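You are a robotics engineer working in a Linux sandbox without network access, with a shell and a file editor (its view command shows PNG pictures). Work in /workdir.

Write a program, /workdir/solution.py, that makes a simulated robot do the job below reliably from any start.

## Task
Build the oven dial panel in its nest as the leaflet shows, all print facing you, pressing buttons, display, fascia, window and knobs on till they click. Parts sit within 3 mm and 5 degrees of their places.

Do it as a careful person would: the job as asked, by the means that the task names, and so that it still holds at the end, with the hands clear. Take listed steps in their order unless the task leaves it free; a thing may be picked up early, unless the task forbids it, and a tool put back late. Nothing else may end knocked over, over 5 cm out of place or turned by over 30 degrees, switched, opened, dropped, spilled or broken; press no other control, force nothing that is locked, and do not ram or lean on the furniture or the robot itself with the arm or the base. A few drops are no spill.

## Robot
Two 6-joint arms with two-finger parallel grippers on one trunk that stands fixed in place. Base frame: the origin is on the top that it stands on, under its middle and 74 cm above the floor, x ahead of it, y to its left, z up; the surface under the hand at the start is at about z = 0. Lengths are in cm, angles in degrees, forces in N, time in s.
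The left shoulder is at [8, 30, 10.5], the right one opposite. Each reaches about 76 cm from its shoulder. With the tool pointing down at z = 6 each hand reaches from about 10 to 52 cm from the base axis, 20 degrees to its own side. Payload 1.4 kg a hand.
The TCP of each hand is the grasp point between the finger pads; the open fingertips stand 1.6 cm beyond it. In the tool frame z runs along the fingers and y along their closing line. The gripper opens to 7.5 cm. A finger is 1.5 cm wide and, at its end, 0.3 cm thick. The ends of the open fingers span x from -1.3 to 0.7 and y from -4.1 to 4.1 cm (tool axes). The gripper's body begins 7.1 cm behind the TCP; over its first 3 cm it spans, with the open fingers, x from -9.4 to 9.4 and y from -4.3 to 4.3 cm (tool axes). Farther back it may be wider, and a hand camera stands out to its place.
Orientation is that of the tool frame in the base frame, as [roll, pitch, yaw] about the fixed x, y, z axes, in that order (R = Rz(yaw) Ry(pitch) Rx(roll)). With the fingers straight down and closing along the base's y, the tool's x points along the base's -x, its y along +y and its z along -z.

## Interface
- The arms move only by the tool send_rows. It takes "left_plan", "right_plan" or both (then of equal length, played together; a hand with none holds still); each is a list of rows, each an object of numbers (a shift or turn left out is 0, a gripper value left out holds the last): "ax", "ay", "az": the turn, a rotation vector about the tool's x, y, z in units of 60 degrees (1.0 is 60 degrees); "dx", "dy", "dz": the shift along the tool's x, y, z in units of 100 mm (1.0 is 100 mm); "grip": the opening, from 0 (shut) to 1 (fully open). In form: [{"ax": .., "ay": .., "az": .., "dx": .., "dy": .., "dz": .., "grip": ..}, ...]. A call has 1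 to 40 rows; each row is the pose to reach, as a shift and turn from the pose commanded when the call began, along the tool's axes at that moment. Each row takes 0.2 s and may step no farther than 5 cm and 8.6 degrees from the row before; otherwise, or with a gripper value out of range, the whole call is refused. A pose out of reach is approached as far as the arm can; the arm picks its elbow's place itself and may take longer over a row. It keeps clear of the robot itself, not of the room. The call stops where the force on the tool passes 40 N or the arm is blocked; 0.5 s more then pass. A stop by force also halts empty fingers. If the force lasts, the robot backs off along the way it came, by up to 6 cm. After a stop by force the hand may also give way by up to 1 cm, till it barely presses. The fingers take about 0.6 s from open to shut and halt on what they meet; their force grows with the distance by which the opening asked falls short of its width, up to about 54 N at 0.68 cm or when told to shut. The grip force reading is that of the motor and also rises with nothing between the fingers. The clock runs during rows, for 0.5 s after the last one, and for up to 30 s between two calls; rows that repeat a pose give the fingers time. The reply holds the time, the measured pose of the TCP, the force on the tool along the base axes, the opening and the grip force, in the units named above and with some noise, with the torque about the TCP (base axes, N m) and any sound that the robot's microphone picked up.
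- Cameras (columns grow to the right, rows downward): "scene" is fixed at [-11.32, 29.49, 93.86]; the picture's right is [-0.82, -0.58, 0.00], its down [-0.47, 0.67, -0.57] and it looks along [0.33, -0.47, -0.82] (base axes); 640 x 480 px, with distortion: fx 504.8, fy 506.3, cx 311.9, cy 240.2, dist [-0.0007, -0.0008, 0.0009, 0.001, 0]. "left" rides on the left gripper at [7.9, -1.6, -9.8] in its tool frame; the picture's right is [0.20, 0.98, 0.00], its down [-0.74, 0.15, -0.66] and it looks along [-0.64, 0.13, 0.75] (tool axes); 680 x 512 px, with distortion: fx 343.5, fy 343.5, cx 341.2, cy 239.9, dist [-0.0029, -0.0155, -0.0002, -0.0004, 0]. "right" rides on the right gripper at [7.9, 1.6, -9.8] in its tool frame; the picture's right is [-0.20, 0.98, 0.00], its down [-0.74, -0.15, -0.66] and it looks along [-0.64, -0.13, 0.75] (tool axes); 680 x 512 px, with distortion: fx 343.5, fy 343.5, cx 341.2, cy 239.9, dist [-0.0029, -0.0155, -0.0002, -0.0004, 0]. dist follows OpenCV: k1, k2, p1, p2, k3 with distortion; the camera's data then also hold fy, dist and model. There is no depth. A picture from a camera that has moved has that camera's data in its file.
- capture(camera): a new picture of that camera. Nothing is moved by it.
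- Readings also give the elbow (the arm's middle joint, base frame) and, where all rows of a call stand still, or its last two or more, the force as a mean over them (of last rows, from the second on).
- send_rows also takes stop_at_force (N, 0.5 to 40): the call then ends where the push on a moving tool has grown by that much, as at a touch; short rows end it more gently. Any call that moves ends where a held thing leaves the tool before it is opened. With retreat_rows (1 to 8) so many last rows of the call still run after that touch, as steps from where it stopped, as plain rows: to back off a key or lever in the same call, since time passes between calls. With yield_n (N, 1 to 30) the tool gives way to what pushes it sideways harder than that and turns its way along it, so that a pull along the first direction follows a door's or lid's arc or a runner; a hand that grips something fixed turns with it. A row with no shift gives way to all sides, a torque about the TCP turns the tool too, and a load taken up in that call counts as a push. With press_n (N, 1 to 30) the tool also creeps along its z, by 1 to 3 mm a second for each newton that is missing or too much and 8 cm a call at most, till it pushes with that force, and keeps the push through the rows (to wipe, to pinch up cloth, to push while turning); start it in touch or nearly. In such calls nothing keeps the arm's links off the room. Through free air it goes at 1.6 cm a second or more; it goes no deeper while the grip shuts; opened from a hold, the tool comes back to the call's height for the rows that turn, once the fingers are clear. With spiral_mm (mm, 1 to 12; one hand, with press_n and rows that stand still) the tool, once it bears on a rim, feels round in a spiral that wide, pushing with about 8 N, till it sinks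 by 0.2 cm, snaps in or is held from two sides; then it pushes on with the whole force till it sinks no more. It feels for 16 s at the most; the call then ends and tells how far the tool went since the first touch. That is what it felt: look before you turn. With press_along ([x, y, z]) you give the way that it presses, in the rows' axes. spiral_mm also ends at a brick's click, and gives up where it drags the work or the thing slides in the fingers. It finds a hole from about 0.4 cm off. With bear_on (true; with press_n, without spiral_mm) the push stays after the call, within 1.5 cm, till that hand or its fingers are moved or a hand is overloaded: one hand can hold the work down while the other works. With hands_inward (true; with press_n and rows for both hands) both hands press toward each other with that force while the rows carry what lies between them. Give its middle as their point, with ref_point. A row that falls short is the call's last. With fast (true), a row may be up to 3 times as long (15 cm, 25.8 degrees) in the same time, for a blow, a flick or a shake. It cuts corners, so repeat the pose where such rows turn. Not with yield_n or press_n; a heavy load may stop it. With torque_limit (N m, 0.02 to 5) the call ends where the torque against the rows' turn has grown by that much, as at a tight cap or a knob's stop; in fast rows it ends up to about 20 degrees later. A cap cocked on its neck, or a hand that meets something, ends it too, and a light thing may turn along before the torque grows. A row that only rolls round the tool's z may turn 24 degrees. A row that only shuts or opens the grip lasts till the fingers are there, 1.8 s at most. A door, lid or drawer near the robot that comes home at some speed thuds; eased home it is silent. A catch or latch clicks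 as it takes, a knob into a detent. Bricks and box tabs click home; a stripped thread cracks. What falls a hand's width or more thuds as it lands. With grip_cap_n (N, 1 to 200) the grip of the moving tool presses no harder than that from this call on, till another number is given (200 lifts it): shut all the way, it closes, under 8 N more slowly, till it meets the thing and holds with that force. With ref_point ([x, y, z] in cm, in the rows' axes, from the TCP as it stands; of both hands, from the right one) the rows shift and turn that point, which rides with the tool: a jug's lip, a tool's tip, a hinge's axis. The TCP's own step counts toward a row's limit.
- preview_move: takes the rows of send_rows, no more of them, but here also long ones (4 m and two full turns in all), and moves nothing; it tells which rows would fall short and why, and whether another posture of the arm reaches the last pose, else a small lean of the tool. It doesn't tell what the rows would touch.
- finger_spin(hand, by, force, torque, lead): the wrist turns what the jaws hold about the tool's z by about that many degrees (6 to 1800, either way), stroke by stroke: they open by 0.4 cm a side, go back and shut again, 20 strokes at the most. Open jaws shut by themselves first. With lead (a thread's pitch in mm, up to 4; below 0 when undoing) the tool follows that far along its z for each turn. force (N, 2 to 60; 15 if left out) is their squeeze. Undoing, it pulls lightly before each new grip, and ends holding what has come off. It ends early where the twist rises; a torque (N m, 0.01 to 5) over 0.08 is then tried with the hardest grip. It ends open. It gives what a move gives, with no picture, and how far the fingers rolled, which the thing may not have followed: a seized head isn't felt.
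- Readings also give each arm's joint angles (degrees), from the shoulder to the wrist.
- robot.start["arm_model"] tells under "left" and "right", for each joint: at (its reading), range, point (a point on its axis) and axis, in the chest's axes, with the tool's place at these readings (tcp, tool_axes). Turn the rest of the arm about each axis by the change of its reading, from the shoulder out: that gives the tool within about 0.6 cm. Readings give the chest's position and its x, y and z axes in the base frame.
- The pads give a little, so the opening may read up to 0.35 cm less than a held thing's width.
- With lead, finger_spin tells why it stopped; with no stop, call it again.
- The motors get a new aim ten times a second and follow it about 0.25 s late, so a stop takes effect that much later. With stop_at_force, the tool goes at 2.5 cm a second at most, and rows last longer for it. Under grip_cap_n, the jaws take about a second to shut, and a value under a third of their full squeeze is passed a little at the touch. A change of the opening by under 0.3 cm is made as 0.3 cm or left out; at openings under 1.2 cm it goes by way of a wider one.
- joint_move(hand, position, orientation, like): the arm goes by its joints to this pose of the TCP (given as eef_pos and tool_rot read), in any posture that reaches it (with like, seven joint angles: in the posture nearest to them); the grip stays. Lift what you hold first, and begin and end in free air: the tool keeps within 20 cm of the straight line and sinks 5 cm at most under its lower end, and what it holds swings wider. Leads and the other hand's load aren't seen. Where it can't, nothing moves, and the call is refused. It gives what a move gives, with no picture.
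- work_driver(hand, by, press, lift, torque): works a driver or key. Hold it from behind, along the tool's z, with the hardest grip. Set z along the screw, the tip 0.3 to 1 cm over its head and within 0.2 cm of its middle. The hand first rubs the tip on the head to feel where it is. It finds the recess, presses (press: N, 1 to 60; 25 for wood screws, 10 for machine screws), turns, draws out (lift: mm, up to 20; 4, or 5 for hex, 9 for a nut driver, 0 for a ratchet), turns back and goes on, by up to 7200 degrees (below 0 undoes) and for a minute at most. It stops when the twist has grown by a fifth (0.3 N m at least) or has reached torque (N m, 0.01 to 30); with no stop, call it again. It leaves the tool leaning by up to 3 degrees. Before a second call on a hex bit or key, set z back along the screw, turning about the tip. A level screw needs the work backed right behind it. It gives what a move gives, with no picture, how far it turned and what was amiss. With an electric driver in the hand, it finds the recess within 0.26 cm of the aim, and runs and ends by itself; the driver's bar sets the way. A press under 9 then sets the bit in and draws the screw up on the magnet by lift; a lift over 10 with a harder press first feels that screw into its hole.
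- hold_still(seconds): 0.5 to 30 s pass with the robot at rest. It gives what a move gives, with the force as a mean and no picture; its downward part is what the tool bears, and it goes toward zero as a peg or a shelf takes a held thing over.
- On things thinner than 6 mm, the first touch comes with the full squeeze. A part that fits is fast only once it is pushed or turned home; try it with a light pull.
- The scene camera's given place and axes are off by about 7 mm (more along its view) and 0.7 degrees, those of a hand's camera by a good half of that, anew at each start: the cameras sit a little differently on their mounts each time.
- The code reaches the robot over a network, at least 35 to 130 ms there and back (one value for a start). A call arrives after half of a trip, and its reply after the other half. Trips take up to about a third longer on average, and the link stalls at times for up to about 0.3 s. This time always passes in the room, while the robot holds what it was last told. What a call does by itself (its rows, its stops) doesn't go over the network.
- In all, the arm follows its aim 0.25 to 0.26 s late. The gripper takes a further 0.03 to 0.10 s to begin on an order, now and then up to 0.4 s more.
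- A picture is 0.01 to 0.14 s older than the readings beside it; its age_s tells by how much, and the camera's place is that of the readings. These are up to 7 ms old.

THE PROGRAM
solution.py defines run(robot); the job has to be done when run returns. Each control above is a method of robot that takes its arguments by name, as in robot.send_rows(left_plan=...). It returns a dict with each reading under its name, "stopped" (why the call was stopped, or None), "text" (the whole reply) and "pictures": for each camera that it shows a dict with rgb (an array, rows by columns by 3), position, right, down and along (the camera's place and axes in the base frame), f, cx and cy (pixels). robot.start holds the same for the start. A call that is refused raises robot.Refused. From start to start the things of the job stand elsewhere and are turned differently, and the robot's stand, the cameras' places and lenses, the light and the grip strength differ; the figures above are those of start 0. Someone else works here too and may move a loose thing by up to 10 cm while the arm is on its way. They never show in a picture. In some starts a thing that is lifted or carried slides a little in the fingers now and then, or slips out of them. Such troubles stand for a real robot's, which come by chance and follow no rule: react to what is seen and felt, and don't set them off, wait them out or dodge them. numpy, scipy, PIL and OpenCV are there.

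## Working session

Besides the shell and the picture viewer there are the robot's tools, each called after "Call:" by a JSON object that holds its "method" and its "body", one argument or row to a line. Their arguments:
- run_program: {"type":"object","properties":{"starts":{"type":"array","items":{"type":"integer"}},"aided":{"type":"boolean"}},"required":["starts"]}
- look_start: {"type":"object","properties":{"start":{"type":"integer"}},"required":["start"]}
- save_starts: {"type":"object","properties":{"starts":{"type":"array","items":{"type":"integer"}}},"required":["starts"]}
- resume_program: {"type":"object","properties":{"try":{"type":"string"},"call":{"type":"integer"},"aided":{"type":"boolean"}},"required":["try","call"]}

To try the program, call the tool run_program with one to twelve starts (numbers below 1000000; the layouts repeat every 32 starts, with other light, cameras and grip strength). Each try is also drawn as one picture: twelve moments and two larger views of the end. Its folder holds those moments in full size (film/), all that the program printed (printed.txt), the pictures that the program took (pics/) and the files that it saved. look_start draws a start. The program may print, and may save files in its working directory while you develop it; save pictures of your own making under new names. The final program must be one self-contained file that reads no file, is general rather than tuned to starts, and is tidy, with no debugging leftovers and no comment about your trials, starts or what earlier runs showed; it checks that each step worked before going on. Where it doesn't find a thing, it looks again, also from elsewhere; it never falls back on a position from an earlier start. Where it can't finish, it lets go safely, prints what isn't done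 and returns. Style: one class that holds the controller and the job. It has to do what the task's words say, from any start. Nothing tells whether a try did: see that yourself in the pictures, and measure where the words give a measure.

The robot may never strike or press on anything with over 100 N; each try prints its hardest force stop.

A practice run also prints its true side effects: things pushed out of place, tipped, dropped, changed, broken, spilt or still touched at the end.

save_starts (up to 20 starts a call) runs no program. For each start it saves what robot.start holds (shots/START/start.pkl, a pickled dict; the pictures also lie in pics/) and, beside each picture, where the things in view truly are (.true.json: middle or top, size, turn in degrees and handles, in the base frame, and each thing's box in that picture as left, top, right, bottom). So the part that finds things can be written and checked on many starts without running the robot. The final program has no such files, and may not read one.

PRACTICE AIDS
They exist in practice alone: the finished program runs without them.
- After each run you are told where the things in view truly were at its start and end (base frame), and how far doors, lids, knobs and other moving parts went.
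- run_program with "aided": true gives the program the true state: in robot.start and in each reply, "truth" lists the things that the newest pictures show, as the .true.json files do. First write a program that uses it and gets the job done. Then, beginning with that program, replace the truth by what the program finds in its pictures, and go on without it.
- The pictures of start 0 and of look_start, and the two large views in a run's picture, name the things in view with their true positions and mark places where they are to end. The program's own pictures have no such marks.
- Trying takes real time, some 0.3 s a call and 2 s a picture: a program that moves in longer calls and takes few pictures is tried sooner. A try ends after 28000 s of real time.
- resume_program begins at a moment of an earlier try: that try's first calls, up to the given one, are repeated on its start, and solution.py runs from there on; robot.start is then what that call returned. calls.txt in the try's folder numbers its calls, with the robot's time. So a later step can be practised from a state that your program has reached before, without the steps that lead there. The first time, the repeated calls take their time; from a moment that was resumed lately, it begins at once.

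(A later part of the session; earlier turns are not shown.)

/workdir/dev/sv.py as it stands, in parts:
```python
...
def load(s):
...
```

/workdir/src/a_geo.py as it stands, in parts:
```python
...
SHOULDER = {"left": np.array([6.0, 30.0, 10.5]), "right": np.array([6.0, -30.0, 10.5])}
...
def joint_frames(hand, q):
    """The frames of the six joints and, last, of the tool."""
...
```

```bash
cd /workdir; sed -n '/STEP board/,$p' runs/012_start0/log.txt | grep -v "^      #.*nest\|settle" | cut -c1-150 | awk '/STEP (orange|yellow|white|blue)/{skip=1} /STEP (green|display)/{skip=0} !skip||/push|TEXT|lower|SEATED/'
```

```text
STEP board [0.   0.   2.26] call 156 clock 274.9 real 488
  take board left tilt 0 w 3.8 cost 0.0 q [-23.  34.  82.  66.   0.  19.] call 156
      #40 accept board s0.75 n443 [38.47 14.08  1.57] yaw -93.0 lean 0.3
      #41 board s0.75 n434 True moved [ 0.    0.   -0.01 -0.02 -0.05 -0.02]
    taken: w 3.68 off [ 0.    0.01 -0.01 -0.27  0.    0.  ]
  set down at [22.55  9.52  0.16] -60
      #42 held board s0.75 n399 vs taken [-0.01 -0.04  0.04 -0.18 -0.11 -0.64] w 3.68
    lower: left 0.10 [-0.03  0.02  0.1   0.05  0.11  0.01] F [2.1, -1.5, 5.3]
      #43 accept board s0.81 n479 [22.53  9.59  0.26] yaw -59.9 lean 0.9
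  take board right tilt 0 w 3.8 cost 0.1 q [ 65.  49.  59.  72.  -2. -36.] call 175
      #44 accept board s0.81 n477 [22.47  9.42  0.44] yaw -59.6 lean 1.2
      #45 board s0.81 n470 True moved [-0.02 -0.05  0.05 -0.12  0.08  0.03]
    taken: w 3.68 off [ 0.    0.02  0.25  0.16 -0.    0.  ]
  seat board q [ 20.   6. 116.  56.  -1. -22.] call 185
      #46 held board s0.83 n459 vs taken [-0.   -0.12 -0.07  0.01  0.07 -0.08] w 3.68
      #47 held board s0.85 n470 vs taken [-0.   -0.12 -0.07  0.06  0.07 -0.08] w 3.68
      #48 held board s0.85 n472 vs taken [-0.   -0.12 -0.07  0.06  0.07 -0.08] w 3.68
    lower: left -0.09 [ 0.09 -0.08 -0.09  0.11 -0.07 -0.12] F [0.1, -0.1, 1.4]
    push 6 [ 0.06  0.    2.07  0.12 -0.07 -0.15] F [-1.2, -1.4, 6.5]
      #49 board s0.84 n493 True moved [-0.01  0.01  0.08 -0.22  0.   -0.23]
    SEATED board [ 0.03 -0.01 -0.06 -0.04  0.07 -0.22]
STEP red [-7.7  0.   4.5] call 209 clock 369.1 real 615
  take red right tilt 0 w 1.4 cost 0.0 q [-61.  17. 107.  54.  -2.  -0.] call 209
      #50 accept red s0.81 n26 [ 20.57 -55.53   2.12] yaw 0.0 lean 0.0
      #51 red s0.77 n24 True moved [-0.03  0.02  0.02 -0.17 -0.06 -0.  ]
    taken: w 1.24 off [-0.09  0.   -0.23  0.    0.01  0.  ]
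  seat red q [ 34.  11. 106.  61.  -2. -35.] call 217
      #52 held red s0.20 n1 vs taken [0. 0. 0. 0. 0. 0.] w 1.24
      #53 held red s0.07 n0 vs taken [0. 0. 0. 0. 0. 0.] w 1.24
      #54 held red s0.11 n0 vs taken [0. 0. 0. 0. 0. 0.] w 1.24
    lower: left -0.07 [-0.16 -0.09 -0.07 -0.05  0.18  0.01] F [-0.6, 0.3, 2.6]
      TEXT ['heard: snap']
    push 12 [-7.58 -0.05  4.2  -0.22 -0.24 89.93] F [-1.9, 0.2, 11.7]
    push 22 [-7.57 -0.03  4.12 -0.54 -0.23 89.92] F [-1.8, -0.8, 21.2]
    push 33 [-7.42 -0.22  3.66 -1.56 -0.12 89.88] F [-1.1, 0.5, 30.6]
      #55 red s0.89 n26 True moved [ 0.11  0.04  0.24  0.8   0.54 -0.35]
    SEATED red [ 0.06 -0.04 -0.07  0.47  0.73 -0.12]
    lower: left -0.14 [ 0.01  0.01 -0.14 -0.07  0.    0.06] F [-0.2, 0.1, 2.6]
      TEXT ['heard: snap']
    push 12 [ -6.1   -0.02   3.98   0.61   0.35 179.98] F [0.5, 0.1, 12.8]
    push 22 [  -6.14   -0.03    3.91   -0.77   -0.5  -179.97] F [1.0, -0.1, 21.6]
    push 33 [  -5.98   -0.25    3.46    0.15   -1.77 -179.9 ] F [0.1, 1.1, 30.9]
    SEATED orange [ 0.12 -0.03 -0.32 -0.08  0.52  0.02]
    lower: left -0.13 [ 0.01  0.04 -0.13 -0.02 -0.07 -0.09] F [0.2, 1.8, 1.4]
      TEXT ['heard: snap']
    push 12 [ -4.3   -0.03   4.01   0.9    0.28 179.91] F [0.7, 1.6, 13.4]
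    push 22 [ -4.3   -0.08   3.92   0.9    0.43 179.83] F [-1.3, -0.4, 21.9]
    push 33 [ -4.18  -0.28   3.49   0.14   1.71 179.89] F [-1.6, -0.2, 28.9]
    SEATED yellow [ 0.12 -0.04 -0.3   0.04  0.49 -0.12]
    lower: left -0.08 [ 0.02 -0.05 -0.08  0.02  0.08  0.09] F [0.9, 0.7, 1.0]
      TEXT ['heard: snap']
    push 12 [ 4.14  0.15  4.04  0.14 -0.15 89.96] F [-0.2, -0.1, 10.9]
    push 22 [ 4.18  0.2   3.96  0.06 -0.28 90.  ] F [-0.1, -0.2, 21.3]
    push 33 [ 4.22  0.01  3.63 -0.64  0.13 89.94] F [0.5, -0.5, 28.9]
    SEATED white [ 0.12 -0.03 -0.26  0.28  0.74 -0.19]
    lower: left -0.19 [ 0.03 -0.06 -0.19 -0.27  0.05  0.09] F [-0.1, 0.5, 0.9]
      TEXT ['heard: snap']
    push 12 [ 6.11 -0.22  3.91 -0.79 -0.55 -0.07] F [0.0, -1.1, 11.0]
    push 22 [ 6.13 -0.26  3.83 -0.89 -0.65 -0.06] F [1.5, -0.4, 21.6]
    push 33 [ 6.16 -0.52  3.41 -1.5  -0.73 -0.05] F [-1.0, 0.7, 26.8]
    SEATED blue [ 0.2  -0.1  -0.41  0.84  0.21 -0.05]
STEP green [7.7 0.  4.5] call 356 clock 604.0 real 1061
  take green right tilt 0 w 1.4 cost 0.0 q [-53.   3. 125.  52.  -2.   6.] call 356
      #80 accept green s0.65 n20 [ 19.23 -47.79   2.14] yaw -0.0 lean 0.1
      #81 green s0.58 n18 True moved [-0.08  0.01  0.17 -0.14  0.08  0.  ]
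    taken: w 1.27 off [ 0.    0.    0.04  0.   -0.16  0.  ]
  seat green q [ -6.  -9. 128.  60.  -2. -85.] call 364
      #82 held green s0.83 n5 vs taken [ 0.01 -0.02  0.07 -0.14  0.46  0.  ] w 1.27
      #83 held green s0.69 n4 vs taken [ 0.02 -0.02  0.04 -0.1  -0.04  0.  ] w 1.27
      #84 held green s0.60 n4 vs taken [ 0.02 -0.01  0.06 -0.08  0.27  0.  ] w 1.27
    lower: left -0.00 [ 0.05  0.03 -0.   -0.07 -0.02  0.06] F [0.1, -0.1, 3.3]
      TEXT ['heard: snap']
    push 12 [ 7.94 -0.19  3.97 -0.79 -0.64  0.07] F [-0.5, -0.4, 11.2]
    push 22 [ 7.96 -0.23  3.89 -0.89 -0.74  0.08] F [0.6, 0.4, 19.8]
    push 33 [ 7.99 -0.51  3.49 -1.85 -0.82  0.1 ] F [0.8, 0.5, 27.0]
      #85 green s0.69 n21 True moved [-0.08  0.04  0.21  0.18  0.86 -0.2 ]
    SEATED green [ 0.15 -0.07 -0.38 -0.2   0.19  0.08]
STEP display [0.   0.   3.73] call 386 clock 647.6 real 1150
  take display left tilt 15 w 5.0 cost 1.6 q [-23.  58.  43.  56.  12.  25.] call 386
      #86 accept display s0.76 n129 [58.23  9.68  1.34] yaw -83.8 lean 18.4
      #87 display s0.71 n120 True moved [-0.04 -0.1   0.09  0.86 -0.2  -0.06]
    taken: w 4.88 off [-0.   -0.25 -0.21 -0.18  0.   -0.  ]
  set down at [28.53  0.49  1.4 ] -120
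      #88 held display s0.74 n110 vs taken [ 0.01  0.05  0.04  1.29  0.21 -0.12] w 4.88
    lower: left 0.24 [-0.01 -0.16  0.24 -0.02 -0.09  0.14] F [-1.0, 0.7, 4.1]
      #89 accept display s0.68 n116 [28.02  0.87  1.49] yaw -120.0 lean 16.9
  take display right tilt 0 w 2.2 cost 0.2 q [ 63.  37.  80.  64. -19.  -5.] call 406
      #90 accept display s0.76 n135 [28.11  0.61  1.45] yaw -119.6 lean 16.4
      #91 display s0.74 n131 True moved [ 0.01  0.03 -0.05  1.27 -0.21 -0.  ]
    taken: w 2.09 off [-0.    0.    0.03 -0.   -0.63  0.  ]
  seat display q [ 32.  -0. 120.  59.  -0.  56.] call 418
      #92 held display s0.69 n88 vs taken [ 0.01 -0.02  0.    1.08  0.06 -0.09] w 2.09
      #93 held display s0.70 n90 vs taken [ 0.   -0.03 -0.    1.21 -0.08 -0.06] w 2.09
      #94 held display s0.70 n90 vs taken [-0.   -0.02 -0.01  1.24 -0.01 -0.05] w 2.09
    lower: left 0.43 [ 0.02  0.03  0.43 -0.05  0.06  0.05] F [0.5, 0.1, 7.8]
    push 12 [ 0.01 -0.03  3.86 -0.06  0.18 -0.09] F [0.1, 0.7, 14.7]
      TEXT ['heard: snap']
    push 22 [-0.06 -0.05  3.53 -0.36  0.29  0.01] F [-1.3, -0.1, 22.0]
    push 33 [ 0.03 -0.28  3.1  -1.06  0.01 -0.  ] F [0.8, 0.7, 29.8]
      #95 display s0.76 n135 True moved [-0.03  0.02  0.06 -0.96 -0.14  0.05]
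    SEATED display [-0.01  0.01  0.01 -0.86  0.01  0.18]
STEP fascia [0. 0. 4.] call 436 clock 745.5 real 1309
  take fascia right tilt 0 w 5.8 cost 0.1 q [-35.  35.  79.  64.  -2. -50.] call 436
      #96 accept fascia s0.86 n408 [ 40.37 -49.77   3.3 ] yaw 96.6 lean 0.0
      #97 fascia s0.86 n417 True moved [-0.01  0.03 -0.07  0.14  0.15 -0.01]
    taken: w 5.75 off [ 0.1  -0.   -0.06  0.    0.14  0.  ]
  seat fascia q [ 33.   1. 122.  56.  -2.  56.] call 447
      #98 held fascia s0.83 n343 vs taken [ 0.01 -0.   -0.    0.14  0.09  0.14] w 5.75
      #99 held fascia s0.77 n319 vs taken [ 0.02 -0.    0.01 -0.17  0.06  0.13] w 5.75
      #100 held fascia s0.77 n318 vs taken [ 0.02 -0.    0.01 -0.1   0.07  0.13] w 5.75
    lower: left 0.63 [0.04 0.02 0.63 0.09 0.1  0.12] F [2.1, -0.3, 8.7]
    push 12 [-0.09 -0.04  4.52 -0.19  0.51  0.16] F [-1.1, -0.5, 18.0]
    push 22 [ 0.01 -0.23  4.22 -0.8   0.23  0.18] F [-0.8, -1.0, 25.9]
    push 33 [-0.13 -0.32  3.88 -0.99  0.83  0.17] F [-1.3, -1.5, 32.4]
      #101 fascia s0.83 n403 True moved [ 0.12  0.12  0.02 -1.22  1.12 -0.03]
    SEATED fascia [ 0.09  0.13  0.48 -1.04  2.14 -0.03]
STEP window [0.   0.   4.55] call 472 clock 801.5 real 1407
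  take window left tilt 0 w 3.0 cost 0.2 q [-33.  49.  58.  75.  -0. -62.] call 472
      #102 accept window s0.82 n98 [45.03  9.18  1.85] yaw 86.8 lean 0.1
      #103 window s0.81 n97 True moved [-0.01 -0.01  0.02 -0.07  0.11  0.1 ]
    taken: w 2.88 off [ 0.04  0.   -0.03  0.    0.2   0.  ]
  set down at [25.51  0.5   0.9 ] -90
      #104 held window s0.17 n15 vs taken [0. 0. 0. 0. 0. 0.] w 2.88
    lower: left 0.07 [-0.14 -0.04  0.07 -0.18  0.16 -0.21] F [0.2, -1.0, 3.4]
      #105 accept window s0.67 n80 [25.53  0.63  0.99] yaw -89.7 lean 0.5
  take window right tilt 0 w 3.0 cost 0.1 q [62. 31. 87. 60. -1. 27.] call 495
      #106 accept window s0.58 n69 [25.33  0.47  1.29] yaw -89.5 lean 0.5
      #107 window s0.58 n69 True moved [ 0.    0.01 -0.    0.1   0.01 -0.05]
    taken: w 2.88 off [-0.    0.   -0.06  0.    0.3   0.  ]
  seat window q [ 33.  -1. 118.  61.  -1.  56.] call 506
      #108 held window s0.85 n75 vs taken [-0.05  0.01  0.04 -0.27 -0.06 -0.43] w 2.88
      #109 held window s0.91 n80 vs taken [-0.04  0.01  0.01 -0.21 -0.25 -0.45] w 2.88
      #110 held window s0.94 n83 vs taken [-0.04  0.01  0.01 -0.3  -0.2  -0.45] w 2.88
    lower: left 0.25 [ 0.01 -0.07  0.25  0.12 -0.15  0.08] F [2.8, 1.6, 3.5]
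    push 12 [ -0.11  -0.     4.63   0.87   0.34 179.99] F [0.3, 1.3, 14.2]
      TEXT ['heard: snap, snap']
    push 22 [ -0.15  -0.08   4.36   1.03   0.81 179.93] F [-1.9, -0.3, 21.2]
    push 33 [ -0.06  -0.32   3.93   0.42   2.23 179.87] F [-0.4, 1.5, 29.4]
      #111 window s0.98 n117 True moved [-0.01 -0.07  0.25 -0.99  0.37  0.12]
    SEATED window [ 0.04 -0.01  0.16 -0.63 -0.26  0.07]
STEP knob [-10.6   0.    6. ] call 522 clock 895.2 real 1520
  take knob right tilt 0 w 2.8 cost 0.0 q [-59.  38.  75.  65.  -1.  -2.] call 522
      #112 accept knob s0.59 n37 [ 27.01 -62.89   2.28] yaw -0.0 lean 0.3
      #113 knob s0.55 n34 True moved [-0.07 -0.08 -0.02 -0.09  0.2  -0.02]
    taken: w 2.69 off [-0.03  0.    0.04  0.   -0.75  0.  ]
  seat knob q [ 48.  14. 100.  65.  -2.  40.] call 534
      #114 held knob s0.51 n16 vs taken [ 0.08  0.01  0.05 -0.21  0.8   0.  ] w 2.69
      #115 held knob s0.62 n19 vs taken [ 0.08  0.    0.05 -0.32  0.78  0.  ] w 2.69
      #116 held knob s0.62 n19 vs taken [ 0.09  0.    0.04 -0.29  0.73  0.  ] w 2.69
    lower: left -0.11 [-0.07  0.02 -0.11 -0.02  0.01  0.13] F [0.5, 0.1, 2.1]
      TEXT ['heard: snap']
    push 12 [ -10.69   -0.04    5.64   -0.39   -0.54 -179.85] F [-2.3, 0.8, 12.6]
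    push 22 [ -10.72   -0.05    5.52   -0.39   -0.7  -179.92] F [-0.5, 1.1, 22.9]
    push 33 [ -10.59   -0.22    5.03    0.53   -1.82 -179.97] F [-0.5, 1.3, 30.3]
      #117 knob s0.68 n43 True moved [-0.02 -0.04  0.12 -0.45  0.77 -0.51]
    SEATED knob [ 0.01 -0.04 -0.18 -0.23  0.48 -0.18]
STEP knob [10.6  0.   6. ] call 554 clock 945.6 real 1591
  take knob right tilt 0 w 2.8 cost 0.0 q [-56.  28.  91.  60.  -1.  -5.] call 554
      #118 accept knob s0.68 n43 [ 26.28 -58.04   2.28] yaw -0.0 lean 0.3
      #119 knob s0.63 n40 True moved [ 0.01 -0.11 -0.06 -0.06  0.3  -0.04]
    taken: w 2.69 off [ 0.17  0.   -0.1   0.   -0.85  0.  ]
  seat knob q [ -2.   0. 116.  64.  -2.   1.] call 563
      #120 held knob s0.60 n20 vs taken [-0.02  0.   -0.05 -0.14  1.09 -0.01] w 2.69
      #121 held knob s0.55 n19 vs taken [-0.02  0.   -0.06 -0.12  0.94 -0.  ] w 2.69
      #122 held knob s0.61 n21 vs taken [-0.02  0.   -0.05 -0.12  1.03 -0.  ] w 2.69
    lower: left -0.08 [ 0.01 -0.04 -0.08  0.08  0.17 -0.12] F [-0.1, 0.1, 0.7]
      TEXT ['heard: snap']
    push 12 [10.66  0.09  5.66  0.01  0.1  90.07] F [0.0, -0.9, 12.6]
    push 22 [10.65  0.09  5.58  0.01  0.11 89.96] F [-0.1, -1.2, 20.3]
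    push 33 [10.64 -0.1   5.18 -0.67  0.84 89.97] F [-0.4, 0.5, 29.3]
      #123 knob s0.63 n40 True moved [-0.04  0.02  0.17 -0.04 -0.01 -0.48]
    SEATED knob [ 0.02 -0.03 -0.18  0.03  0.1  -0.23]
END calls 589 real 1674
```

View /workdir/runs/012_start0/film.png

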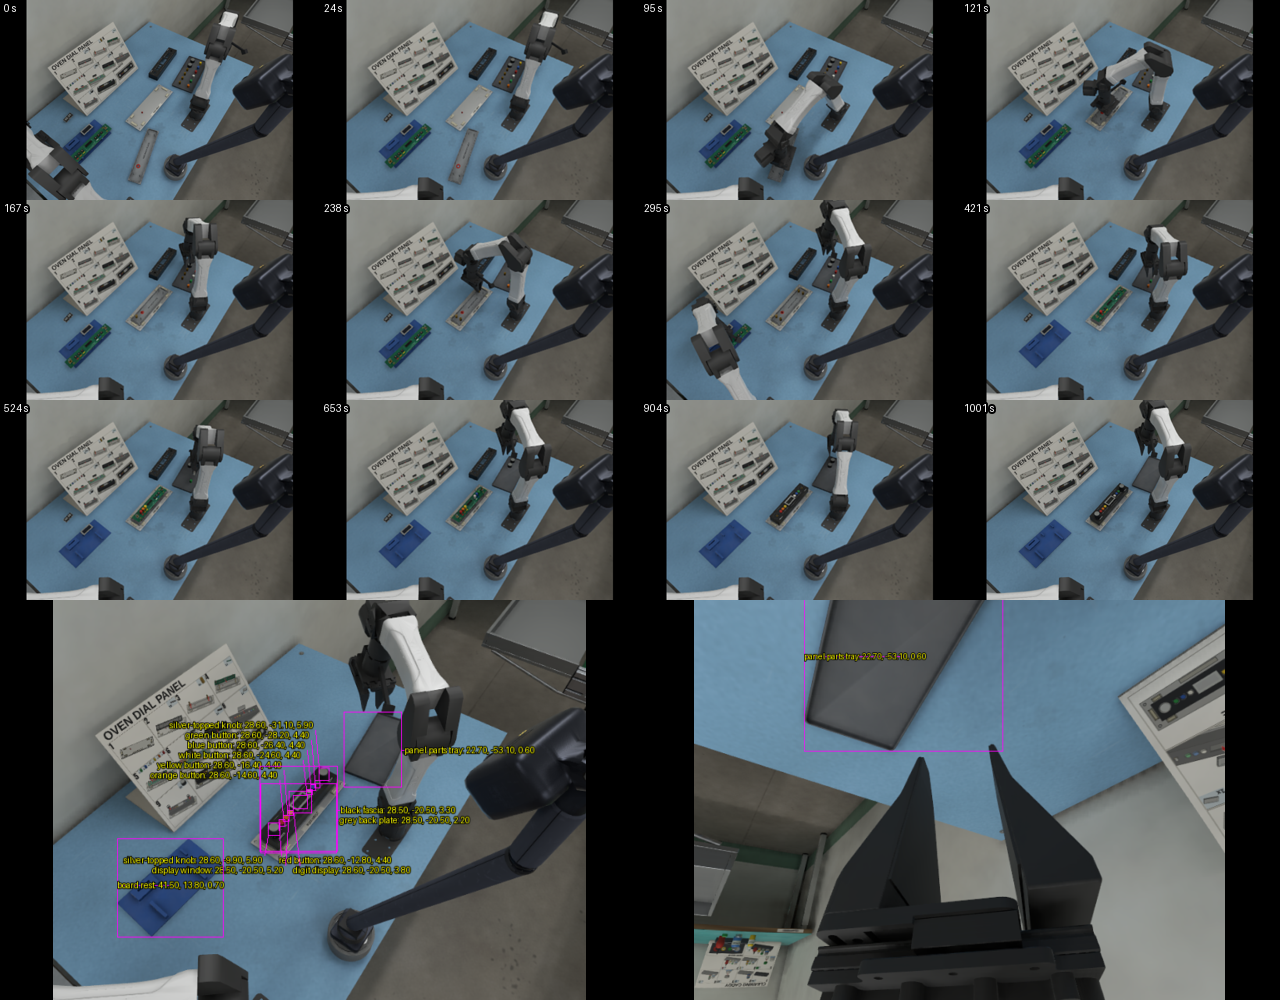

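```bash
cd /workdir && for s in 0 14 5; do sed -n '/seat fascia/,/SEATED fascia/p' runs/012_start$s/log.txt | cut -c1-130; done; grep -h "HITCH\|SURVEY\|END" runs/012_start*/log.txt; tail -22 runs/012_start2/log.txt | cut -c1-170; cd dev; python rv.py 012_start0 "98;100;101;52" 1.2
```

```text
  seat fascia q [ 33.   1. 122.  56.  -2.  56.] call 447
      #98 held fascia s0.83 n343 vs taken [ 0.01 -0.   -0.    0.14  0.09  0.14] w 5.75
      #98 nest s0.94 n78 True moved [ 0.04 -0.19 -0.03 -0.33 -0.09  0.11]
      #99 held fascia s0.77 n319 vs taken [ 0.02 -0.    0.01 -0.17  0.06  0.13] w 5.75
      #99 nest s0.95 n71 True moved [ 0.01 -0.1  -0.01 -0.18 -0.02  0.05]
    settle 1 calls [0.01 0.03 0.03] [0.26 0.72 0.01]
      #100 held fascia s0.77 n318 vs taken [ 0.02 -0.    0.01 -0.1   0.07  0.13] w 5.75
      #100 nest s0.94 n71 True moved [ 0.02 -0.05 -0.01 -0.09 -0.03  0.06]
    settle 8 calls [-0.01 -0.02  0.06] [0.3  0.65 0.09]
    lower: left 0.63 [0.04 0.02 0.63 0.09 0.1  0.12] F [2.1, -0.3, 8.7]
    push 12 [-0.09 -0.04  4.52 -0.19  0.51  0.16] F [-1.1, -0.5, 18.0]
    push 22 [ 0.01 -0.23  4.22 -0.8   0.23  0.18] F [-0.8, -1.0, 25.9]
    push 33 [-0.13 -0.32  3.88 -0.99  0.83  0.17] F [-1.3, -1.5, 32.4]
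      #101 nest s0.33 n304 False moved [ 0.03  0.07  0.1  -0.73  0.1   0.03]
      #101 fascia s0.83 n403 True moved [ 0.12  0.12  0.02 -1.22  1.12 -0.03]
    SEATED fascia [ 0.09  0.13  0.48 -1.04  2.14 -0.03]
  seat fascia q [ 33.   3. 123.  59. -15.  56.] call 488
      #108 held fascia s0.63 n210 vs taken [-0.01  0.   -0.07 -0.34 -0.5  -0.07] w 5.74
      #108 nest s0.97 n72 True moved [ 0.23 -0.19  0.   -0.36 -0.43  0.09]
      #109 held fascia s0.57 n190 vs taken [-0.04  0.   -0.05 -0.56 -0.43 -0.05] w 5.74
      #109 nest s0.97 n63 True moved [ 0.1  -0.11  0.05 -0.2  -0.16  0.06]
    settle 8 calls [ 0.07 -0.01 -0.03] [ 0.4   0.78 -0.11]
      #110 held fascia s0.59 n198 vs taken [ 0.05  0.   -0.07 -0.28 -0.41 -0.05] w 5.74
      #110 nest s0.95 n61 True moved [-0.13  0.07  0.04  0.13  0.25  0.11]
    settle 2 calls [-0.01 -0.02  0.01] [0.51 0.46 0.01]
    lower: left 0.63 [-0.06  0.15  0.63  0.1  -0.06 -0.03] F [1.7, 1.6, 9.8]
      TEXT ['heard: snap']
    push 12 [-0.17  0.12  4.46  0.3   0.53 -0.19] F [0.3, 0.7, 18.8]
    push 22 [-0.24  0.08  4.33  0.31  0.83 -0.12] F [-0.7, -0.2, 26.6]
    push 33 [-0.18 -0.12  3.97 -0.47  0.65 -0.03] F [-0.1, 1.5, 33.8]
      #111 nest s0.38 n380 False moved [ 0.05  0.02  0.02 -0.16  0.28 -0.25]
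      #111 fascia s0.83 n381 True moved [ 0.35 -0.04  0.09 -1.04 -0.14 -0.17]
    SEATED fascia [ 0.25  0.11  0.66 -0.53  0.07 -0.05]
  seat fascia q [  15.  -11.  132.   53.   -0. -101.] call 518
      #114 held fascia s0.80 n324 vs taken [-0.06  0.01  0.   -0.11  0.17 -0.09] w 5.76
      #114 nest s0.93 n36 True moved [-0.01  0.08  0.02  0.12  0.04 -0.13]
      #115 held fascia s0.77 n310 vs taken [-0.06  0.01  0.   -0.05  0.18 -0.09] w 5.76
      #115 nest s0.95 n33 True moved [ 0.01 -0.01 -0.   -0.04  0.02 -0.11]
    settle 8 calls [-0.03 -0.1   0.02] [-0.04  0.37 -0.03]
      #116 held fascia s0.76 n308 vs taken [-0.06  0.01  0.   -0.07  0.17 -0.09] w 5.76
      #116 nest s0.95 n32 True moved [-0.    0.03  0.01  0.05  0.01 -0.02]
    settle 8 calls [-0.04 -0.1  -0.  ] [-0.06  0.46  0.02]
    lower: left 0.73 [-0.1  -0.12  0.73  0.19  0.46 -0.15] F [-0.3, -0.8, 10.0]
    push 12 [-0.09 -0.26  4.59 -0.11  0.46 -0.  ] F [-0.8, -0.5, 19.1]
    push 22 [-0.01 -0.6   4.18 -1.3   0.18 -0.07] F [-1.6, 0.0, 23.8]
    push 33 [ 0.03 -0.85  4.04 -1.79  0.12 -0.06] F [-2.0, -0.3, 32.1]
      #117 nest s0.38 n335 False moved [-0.46 -0.02  0.26  0.3   1.29 -0.25]
      #117 fascia s0.82 n370 True moved [ 0.13  0.1   0.13 -0.77 -0.38 -0.07]
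    SEATED fascia [-0.02 -0.19  0.88 -0.79  0.33  0.03]
SURVEY call 0
END calls 589 real 1674
SURVEY call 0
END calls 632 real 1719
SURVEY call 0
END calls 192 real 527
SURVEY call 0
END calls 665 real 1814
  set down at [16.62 54.47  0.16] 90
      TEXT ['stopped in row 17 (left hand): the held thing left the tool; the commanded pose is now the measured one']
(thing)
    ~~~~~~~~~~~~~~~^^^^^^^
  File "solution.py", line 1301, in move_aside
    self.set_down(way.pick.arm, way.place.pose)
    ~~~~~~~~~~~~~^^^^^^^^^^^^^^^^^^^^^^^^^^^^^^
  File "solution.py", line 1357, in g
    r = f(self, *a, **k)
  File "solution.py", line 1245, in set_down
    self.travel(arm, self.posture(arm, pose @ shift(z=3.0) @ inverse(thing.grasp)))
    ~~~~~~~~~~~^^^^^^^^^^^^^^^^^^^^^^^^^^^^^^^^^^^^^^^^^^^^^^^^^^^^^^^^^^^^^^^^^^^^
  File "solution.py", line 1009, in travel
    self.send(arm, best[1] + [goal], opening)
    ~~~~~~~~~^^^^^^^^^^^^^^^^^^^^^^^^^^^^^^^^
  File "solution.py", line 1357, in g
    r = f(self, *a, **k)
  File "solution.py", line 880, in send
    raise Hitch("the arm was stopped: " + str(reply["stopped"]))
<run_path>.Hitch: the arm was stopped: stopped in row 17 (left hand): the held thing left the tool; the commanded pose is now the measured one

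END calls 192 real 527
```

View /workdir/view/a.png

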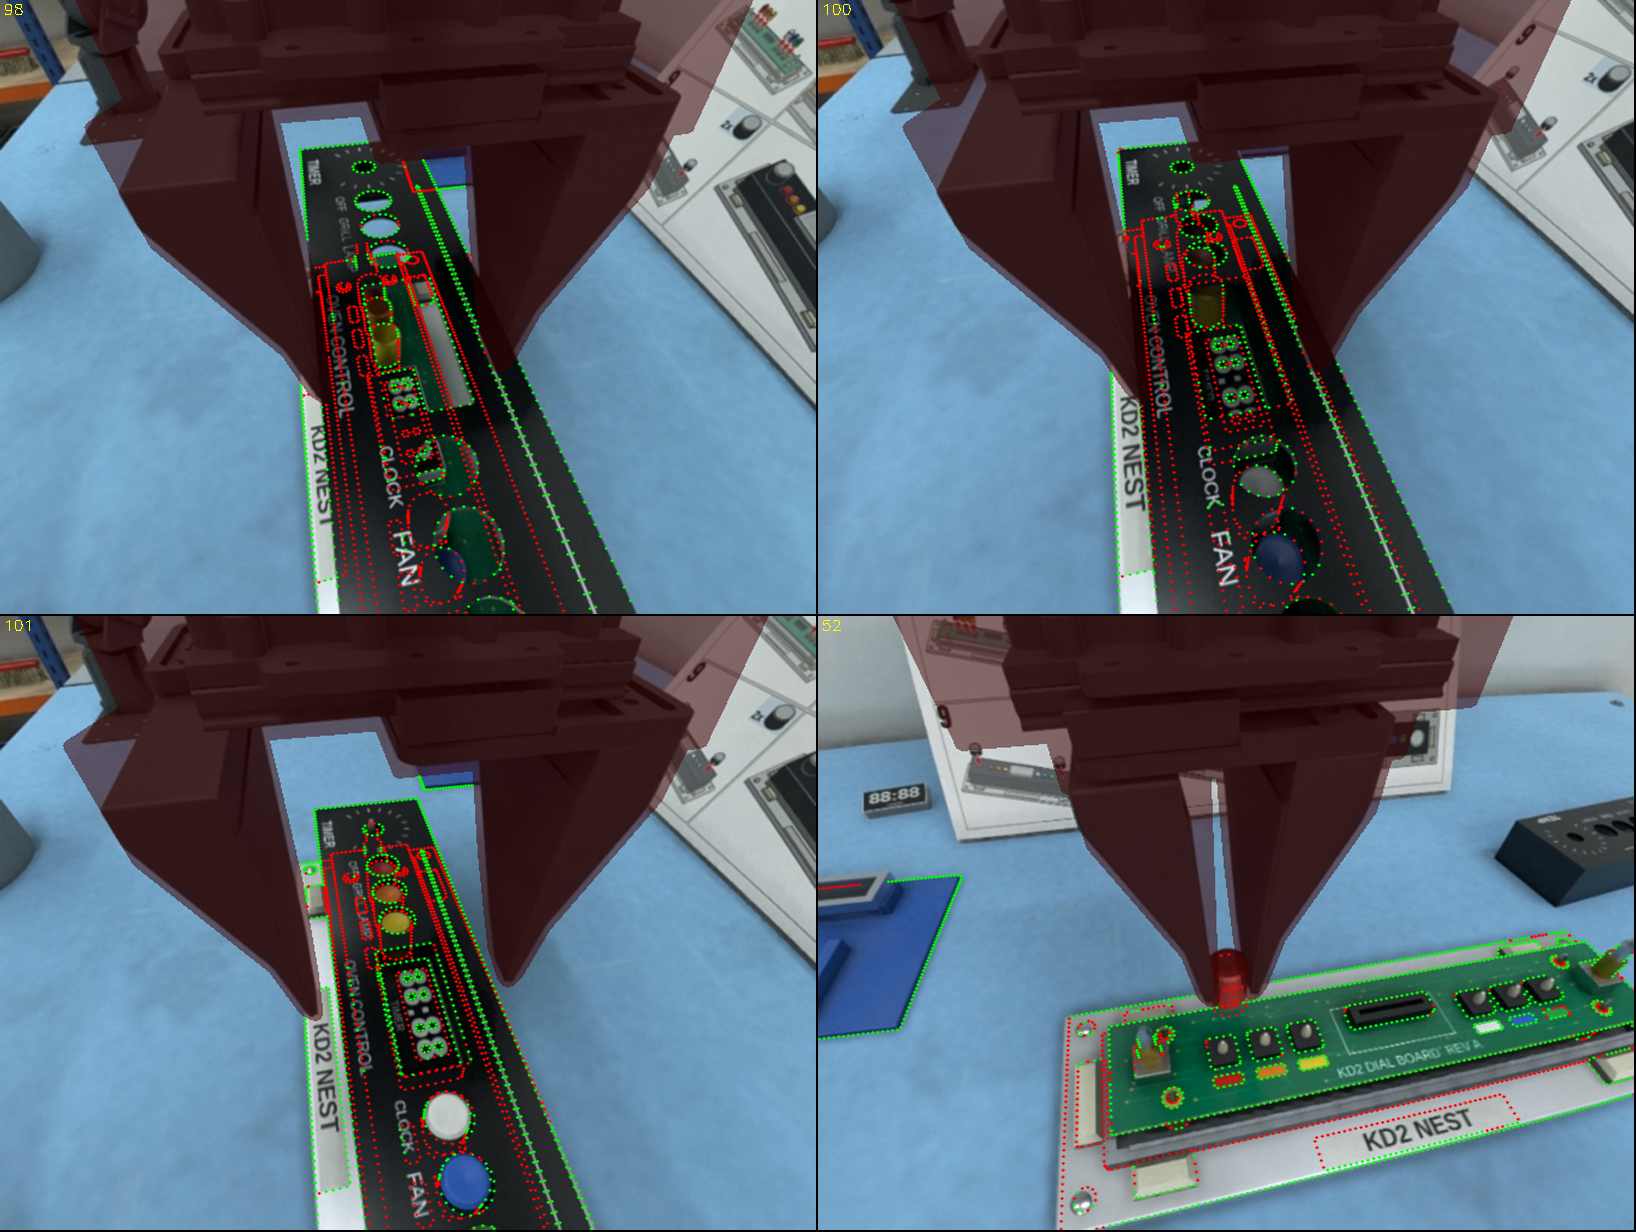

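```bash
cd /workdir && for s in 14 5; do grep "STEP\|TEXT\|lower\|push" runs/012_start$s/log.txt | sed -n '/STEP board/,/STEP fascia/p' | awk '/STEP/{printf "\n%s ", $2} /lower/{printf "L%s ", $3} /TEXT/{printf "SNAP "} /push/{gsub(/\[/," ");printf "p%s:%s ", $2,$5}'; done; echo; grep -h "held" runs/012_start{14,5,2}/log.txt | awk '{gsub(/[\[\]]/," "); printf "%s %s %s %s | %s %s %s %s %s %s w%s\n",$1,$3,$4,$5,$8,$9,$10,$11,$12,$13,$15}' | awk 'NR%3==0' | head -50; sed -n '/STEP board/,$p' runs/012_start2/log.txt | head -12 | cut -c1-150; tail -3 runs/012_start2/calls.txt | cut -c1-300
```

```text
board L-0.16 p6:2.06 
red L-0.10 SNAP p12:4.2 p22:4.1 p33:3.67 
orange L0.05 SNAP p12:4.25 p22:4.2 p33:3.77 
yellow L-0.02 SNAP p12:4.13 p22:4.05 p33:3.66 
white L-0.02 SNAP p12:4.22 p22:4.13 p33:3.76 
blue L-0.09 p12:3.98 SNAP p22:3.84 p33:3.43 
green L0.06 p12:4.04 p22:3.89 p33:3.44 
display L0.08 L0.38 p12:3.76 SNAP p22:3.4 p33:2.99 
fascia 
board L0.30 L0.24 p6:2.48 
red L0.17 SNAP p12:4.43 p22:4.3 p33:3.81 
orange L-0.08 SNAP p12:4.12 p22:4.01 p33:3.56 
yellow L0.21 p12:4.54 p22:4.41 p33:3.94 
white L-0.13 SNAP p12:4.05 p22:3.95 p33:3.72 
blue L-0.01 SNAP p12:4.09 p22:4. p33:3.58 
green L0.00 SNAP p12:4.19 p22:4.04 p33:3.65 
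display L-0.08 L-0.08 L-0.08 L-0.09 L-0.07 L0.32 p12:3.72 SNAP p22:3.22 p33:2.87 
fascia 
#28 plate s0.30 n53 | 0. 0. 0. 0. 0. 0. w5.73
#34 spacer s0.43 n7 | -0. -0.01 0.03 -0.09 2.71 0. w1.06
#40 spacer s0.44 n8 | 0. -0. 0.02 -0.08 -0.37 -0. w1.07
#46 spacer s0.52 n8 | -0.02 0.01 0. -0.03 -0.12 -0. w1.02
#52 spacer s0.47 n8 | -0.03 -0. -0.02 -0.06 -0.32 -0. w1.09
#58 board s0.73 n130 | 0.02 0.01 0.06 -0.06 -0.01 -0. w0.78
#64 red s0.86 n6 | -0.04 -0.02 -0.07 -0.06 1.33 -0. w1.26
#70 orange s0.73 n5 | 0.01 -0.01 0.04 -0.04 0.03 0. w1.26
#76 yellow s0.81 n6 | -0.01 -0.01 -0.01 -0.05 0.48 -0. w1.26
#82 white s0.83 n5 | -0.01 -0. -0.01 -0.04 0.7 0. w1.26
#88 blue s0.63 n5 | 0.03 -0.01 0.05 -0.05 -0.18 0. w1.26
#94 green s0.67 n4 | 0.03 -0.01 0.05 -0.03 -0.46 0. w1.26
#103 display s0.68 n84 | -0.07 0.01 0.02 -0.14 0.78 0.33 w2.08
#109 fascia s0.57 n190 | -0.04 0. -0.05 -0.56 -0.43 -0.05 w5.74
#118 window s0.87 n78 | -0.19 0.01 -0. -0.32 0.33 0.42 w2.88
#124 knob s0.54 n19 | 0.03 -0. -0.02 -0.03 1.59 0. w2.64
#130 knob s0.76 n26 | -0.05 -0. -0.03 0.01 0.57 -0. w2.66
#12 plate s0.25 n46 | 0. 0. 0. 0. 0. 0. w5.73
#18 spacer s0.45 n7 | -0. 0. 0.03 -0.13 -0.26 0. w1.05
#24 spacer s0.58 n9 | 0. -0.01 0.04 -0.09 -0.43 0. w1.07
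#30 spacer s0.50 n8 | -0.03 -0.01 -0. -0.16 1.34 -0. w1.00
#36 spacer s0.51 n8 | -0.04 0. -0.03 -0.03 0.02 -0. w1.07
#42 board s0.83 n444 | 0. -0.02 -0.06 -0.01 -0.1 0.07 w3.69
#48 board s0.83 n451 | -0.01 -0. 0.02 0.29 0.3 -0.11 w3.69
#54 red s0.91 n7 | -0.02 -0.01 -0.02 -0.04 0.81 -0. w1.28
#60 orange s0.69 n6 | 0.01 -0.01 0.01 -0.03 -0.42 0. w1.26
#66 yellow s0.69 n4 | 0.02 -0.01 0.03 -0.06 -0.31 0. w1.28
#72 white s0.65 n4 | 0.04 -0.01 0.01 -0.02 -1.73 0. w1.28
#78 blue s0.67 n5 | -0.04 -0. -0.07 -0. 0.81 -0. w1.24
#84 green s0.45 n3 | 0.04 0. 0.07 0.01 -0.45 0. w1.28
#96 display s0.73 n106 | -0. -0.01 0.01 -0.05 -0.23 -0.13 w4.90
#108 display s0.71 n88 | 0.03 0.02 0.05 -0.18 1.28 0.22 w2.09
#114 fascia s0.80 n324 | -0.06 0.01 0. -0.11 0.17 -0.09 w5.76
#120 window s0.20 n17 | 0. 0. 0. 0. 0. 0. w2.87
#126 window s0.90 n79 | 0.09 0.01 0.1 0.16 0.23 -0.27 w2.89
#132 knob s0.60 n20 | -0.02 -0. 0.04 -0.04 0.86 -0.01 w2.65
#138 knob s0.58 n20 | -0.01 0. -0. -0.33 1.13 -0. w2.65
#17 plate s0.40 n74 | -0.13 -0.01 0.03 0.12 0.14 0.22 w5.75
#23 spacer s0.56 n8 | 0.01 -0. 0.06 0.01 0.48 0. w1.05
#29 spacer s0.43 n8 | -0.03 0.01 -0.01 0.14 0.37 0. w1.05
#35 spacer s0.45 n6 | -0.01 0.01 0.03 0.13 0.07 0. w1.05
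#41 spacer s0.44 n6 | -0.04 0.01 -0.01 0.15 1.08 0. w1.05
<run_path>.Hitch: arm was stopped: | row 17 (left hand): the held wleft
STEP board [0.   0.   2.26] call 181 clock 306.4 real 496
  take board left tilt 30 w 3.8 cost 0.5 q [43. 50. 58. 52. 15. 35.] call 181
      #44 accept board s0.57 n294 [43.07 67.86  0.31] yaw 168.7 lean 7.0
      #45 board s0.59 n317 True moved [ 0.05 -0.13 -0.08  0.19  0.14  0.17]
    settle 1 calls [-0.08 -0.12 -0.02] [ 0.14  0.38 -0.04]
    settle 1 calls [-0.01 -0.03  0.02] [-0.03  0.12  0.48]
    taken: w 3.71 off [ 0.    0.12 -0.    0.1  -0.   -0.  ]
  set down at [16.62 54.47  0.16] 90
      TEXT ['stopped in row 17 (left hand): the held thing left the tool; the commanded pose is now the measured one']
(thing)
    ~~~~~~~~~~~~~~~^^^^^^^
  File "solution.py", line 1301, in move_aside
190 328.3 s send_rows
191 330.0 s send_rows
192 334.2 s send_rows
```

View /workdir/runs/012_start2/film.png

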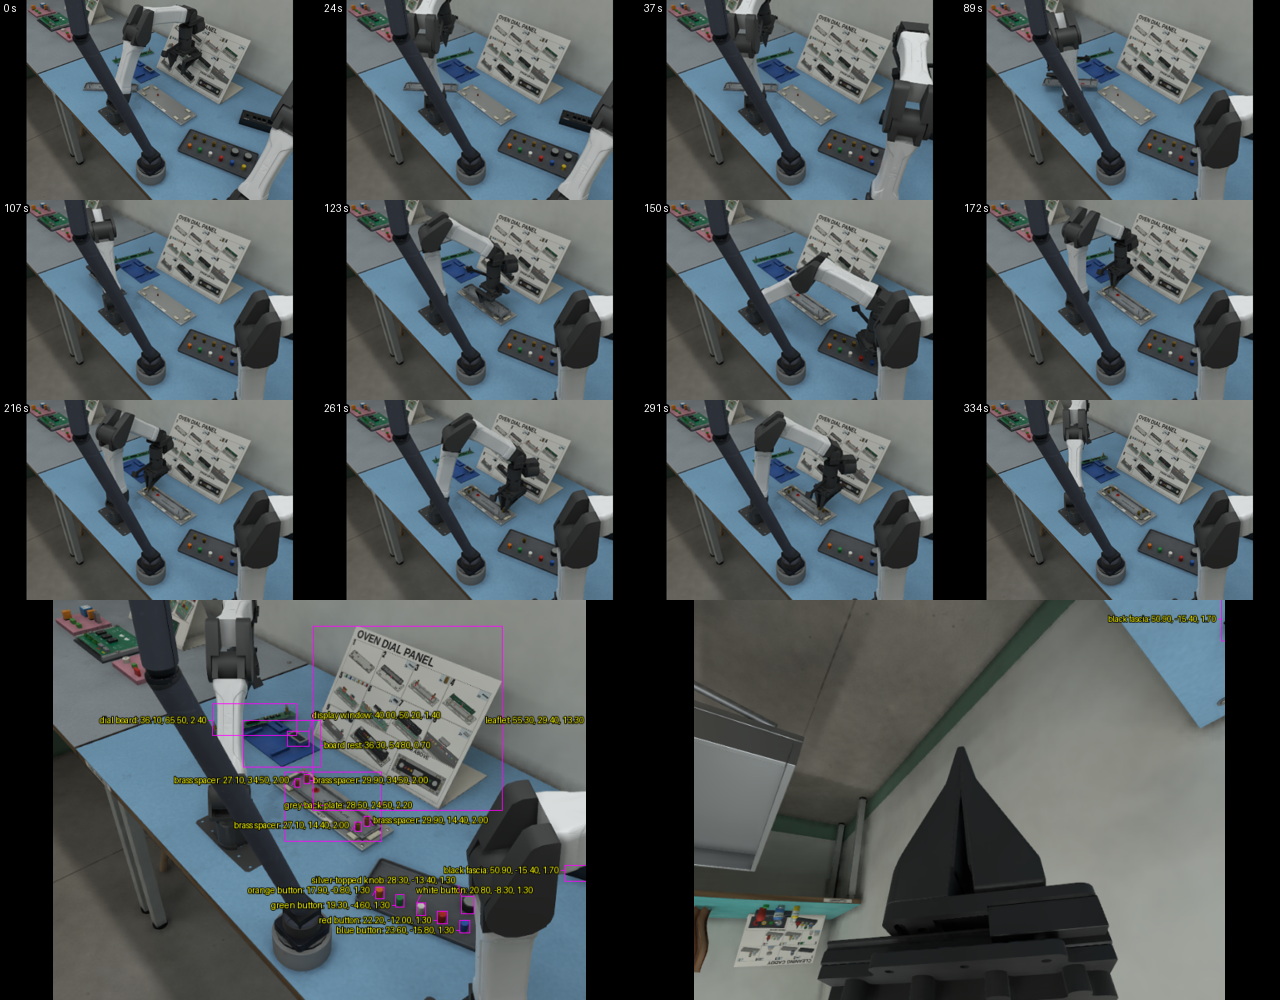

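```bash
cd /workdir/dev; python rv.py 012_start2 "45:board;45:raw" 1.3; python rv.py 012_start2 "45:board;45:raw:130,150,450,330" 1.7
```

```text
(no output)
```

View /workdir/view/a.png

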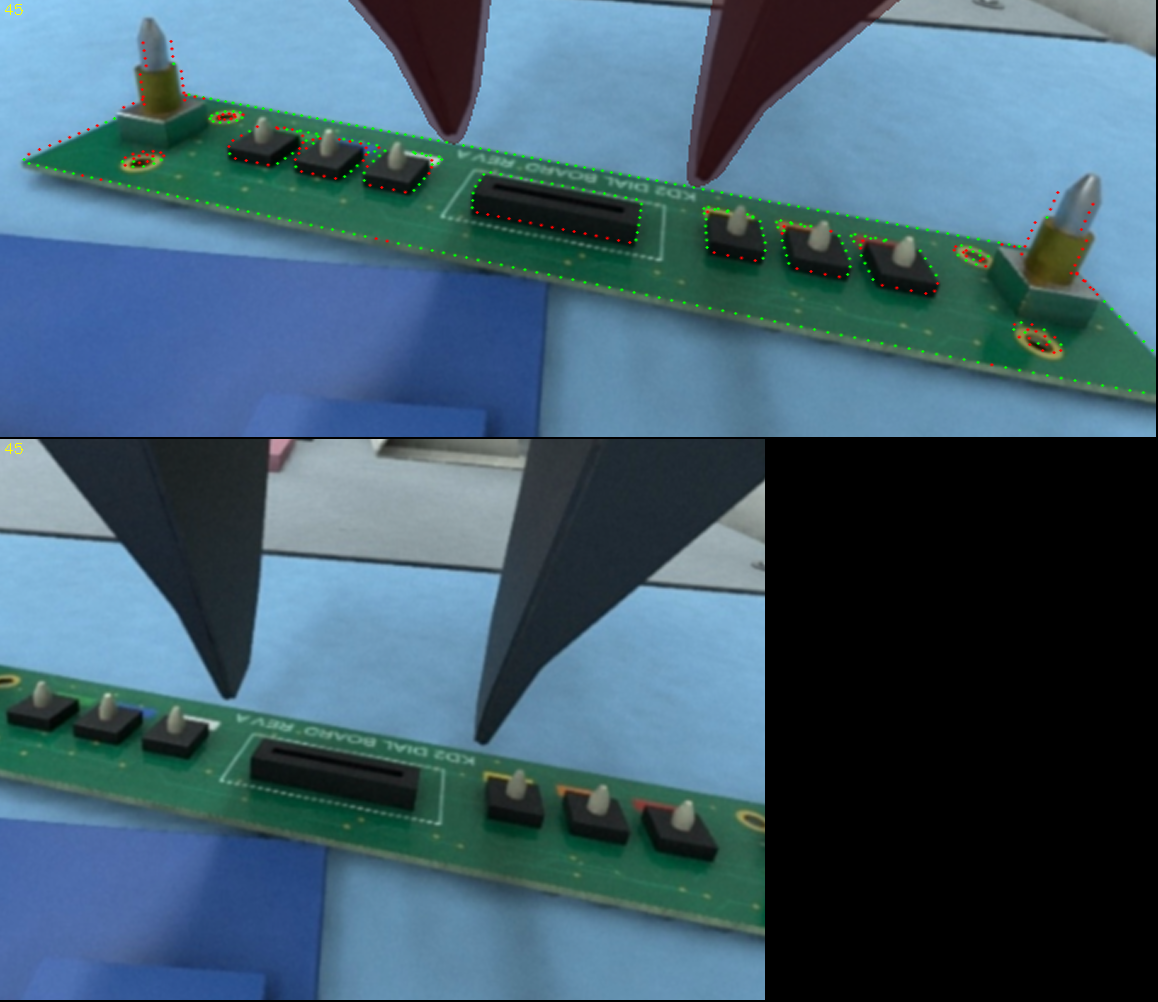

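```bash
cd /workdir
cd dev && cat > t_ctl2.py <<'E'
from core import *
exec(compile(''.join(open(f).read() for f in sorted(glob.glob('/workdir/src/[e-z]_*.py'))),'cls','exec'))
for run in sys.argv[1:]:
    C=pickle.load(open(f'/workdir/runs/{run}/ctl.pkl','rb'))
    for fn in ('settle','glide'):
      for hand in ('left','right'):
        c=[x for x in C if x[1]==fn and x[0]==hand]
        if len(c)<20: continue
        j0=np.array([x[2] for x in c]); cmd=np.array([x[4] for x in c]); j1=np.array([x[5] for x in c])
        rad=np.array([np.hypot(*(joint_frames(hand,q)[3][:2,3]-SHOULDER[hand][:2])) for q in j0])
        mv=abs(cmd-j0)>1e-6; short=(cmd-j1)*np.sign(cmd-j0); short[:,1]-=0.0165*rad
        print(run,fn,hand,len(c),'play',np.array([np.median(short[mv[:,k],k]) for k in range(6)]),'sd',np.array([1.48*np.median(abs(short[mv[:,k],k]-np.median(short[mv[:,k],k]))) for k in range(6)]),'still',np.array([np.sqrt(np.mean((j1-j0)[~mv[:,k],k]**2)) if (~mv[:,k]).any() else 0 for k in range(6)]))
E
python t_ctl2.py 012_start0 012_start14 012_start5 012_start2; cd ..; cat runs/012_start*/log.txt | grep "settle" | awk '{n[$2]++} END{for(k in n) printf "%s:%s ", k,n[k]}'
```

```text
012_start0 settle right 118 play [ nan 0.17 0.71 0.28 0.32 0.4 ] sd [ nan 0.2  0.11 0.15 0.11 0.15] still [0.08 0.05 0.06 0.06 0.04 0.06]
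012_start0 glide right 144 play [0.33 0.09 0.48 0.34 0.37 0.41] sd [0.13 0.18 0.23 0.18 0.15 0.17] still [0.1  0.06 0.   0.   0.06 0.1 ]
012_start14 settle right 154 play [0.37 0.17 0.78 0.53 0.49 0.38] sd [0.06 0.16 0.2  0.21 0.17 0.12] still [0.09 0.04 0.12 0.11 0.07 0.07]
012_start14 glide right 150 play [0.23 0.05 0.63 0.55 0.41 0.34] sd [0.15 0.3  0.29 0.31 0.11 0.16] still [0.11 0.05 0.   0.   0.09 0.1 ]
012_start5 settle right 145 play [ 0.46  0.21 -0.16  0.45  0.48  0.41] sd [0.09 0.15 0.   0.19 0.2  0.19] still [0.11 0.09 0.15 0.15 0.07 0.07]
012_start5 glide right 177 play [0.31 0.13 0.46 0.47 0.38 0.32] sd [0.22 0.25 0.31 0.31 0.17 0.21] still [0.1  0.11 0.   0.   0.09 0.09]
012_start2 settle left 34 play [ nan 0.16 0.11 0.42 0.42 0.4 ] sd [ nan 0.2  0.04 0.14 0.05 0.09] still [0.05 0.07 0.08 0.09 0.04 0.08]
012_start2 glide left 58 play [0.28 0.06 0.56 0.5  0.35 0.29] sd [0.13 0.21 0.25 0.26 0.14 0.08] still [0.09 0.08 0.   0.   0.08 0.07]
0:86 1:65 2:37 3:25 4:10 5:4 6:2 7:1 8:22 
numpy/_core/fromnumeric.py:3860: RuntimeWarning: Mean of empty slice.
  return _methods._mean(a, axis=axis, dtype=dtype,
numpy/_core/_methods.py:144: RuntimeWarning: invalid value encountered in scalar divide
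  ret = ret.dtype.type(ret / rcount)
```

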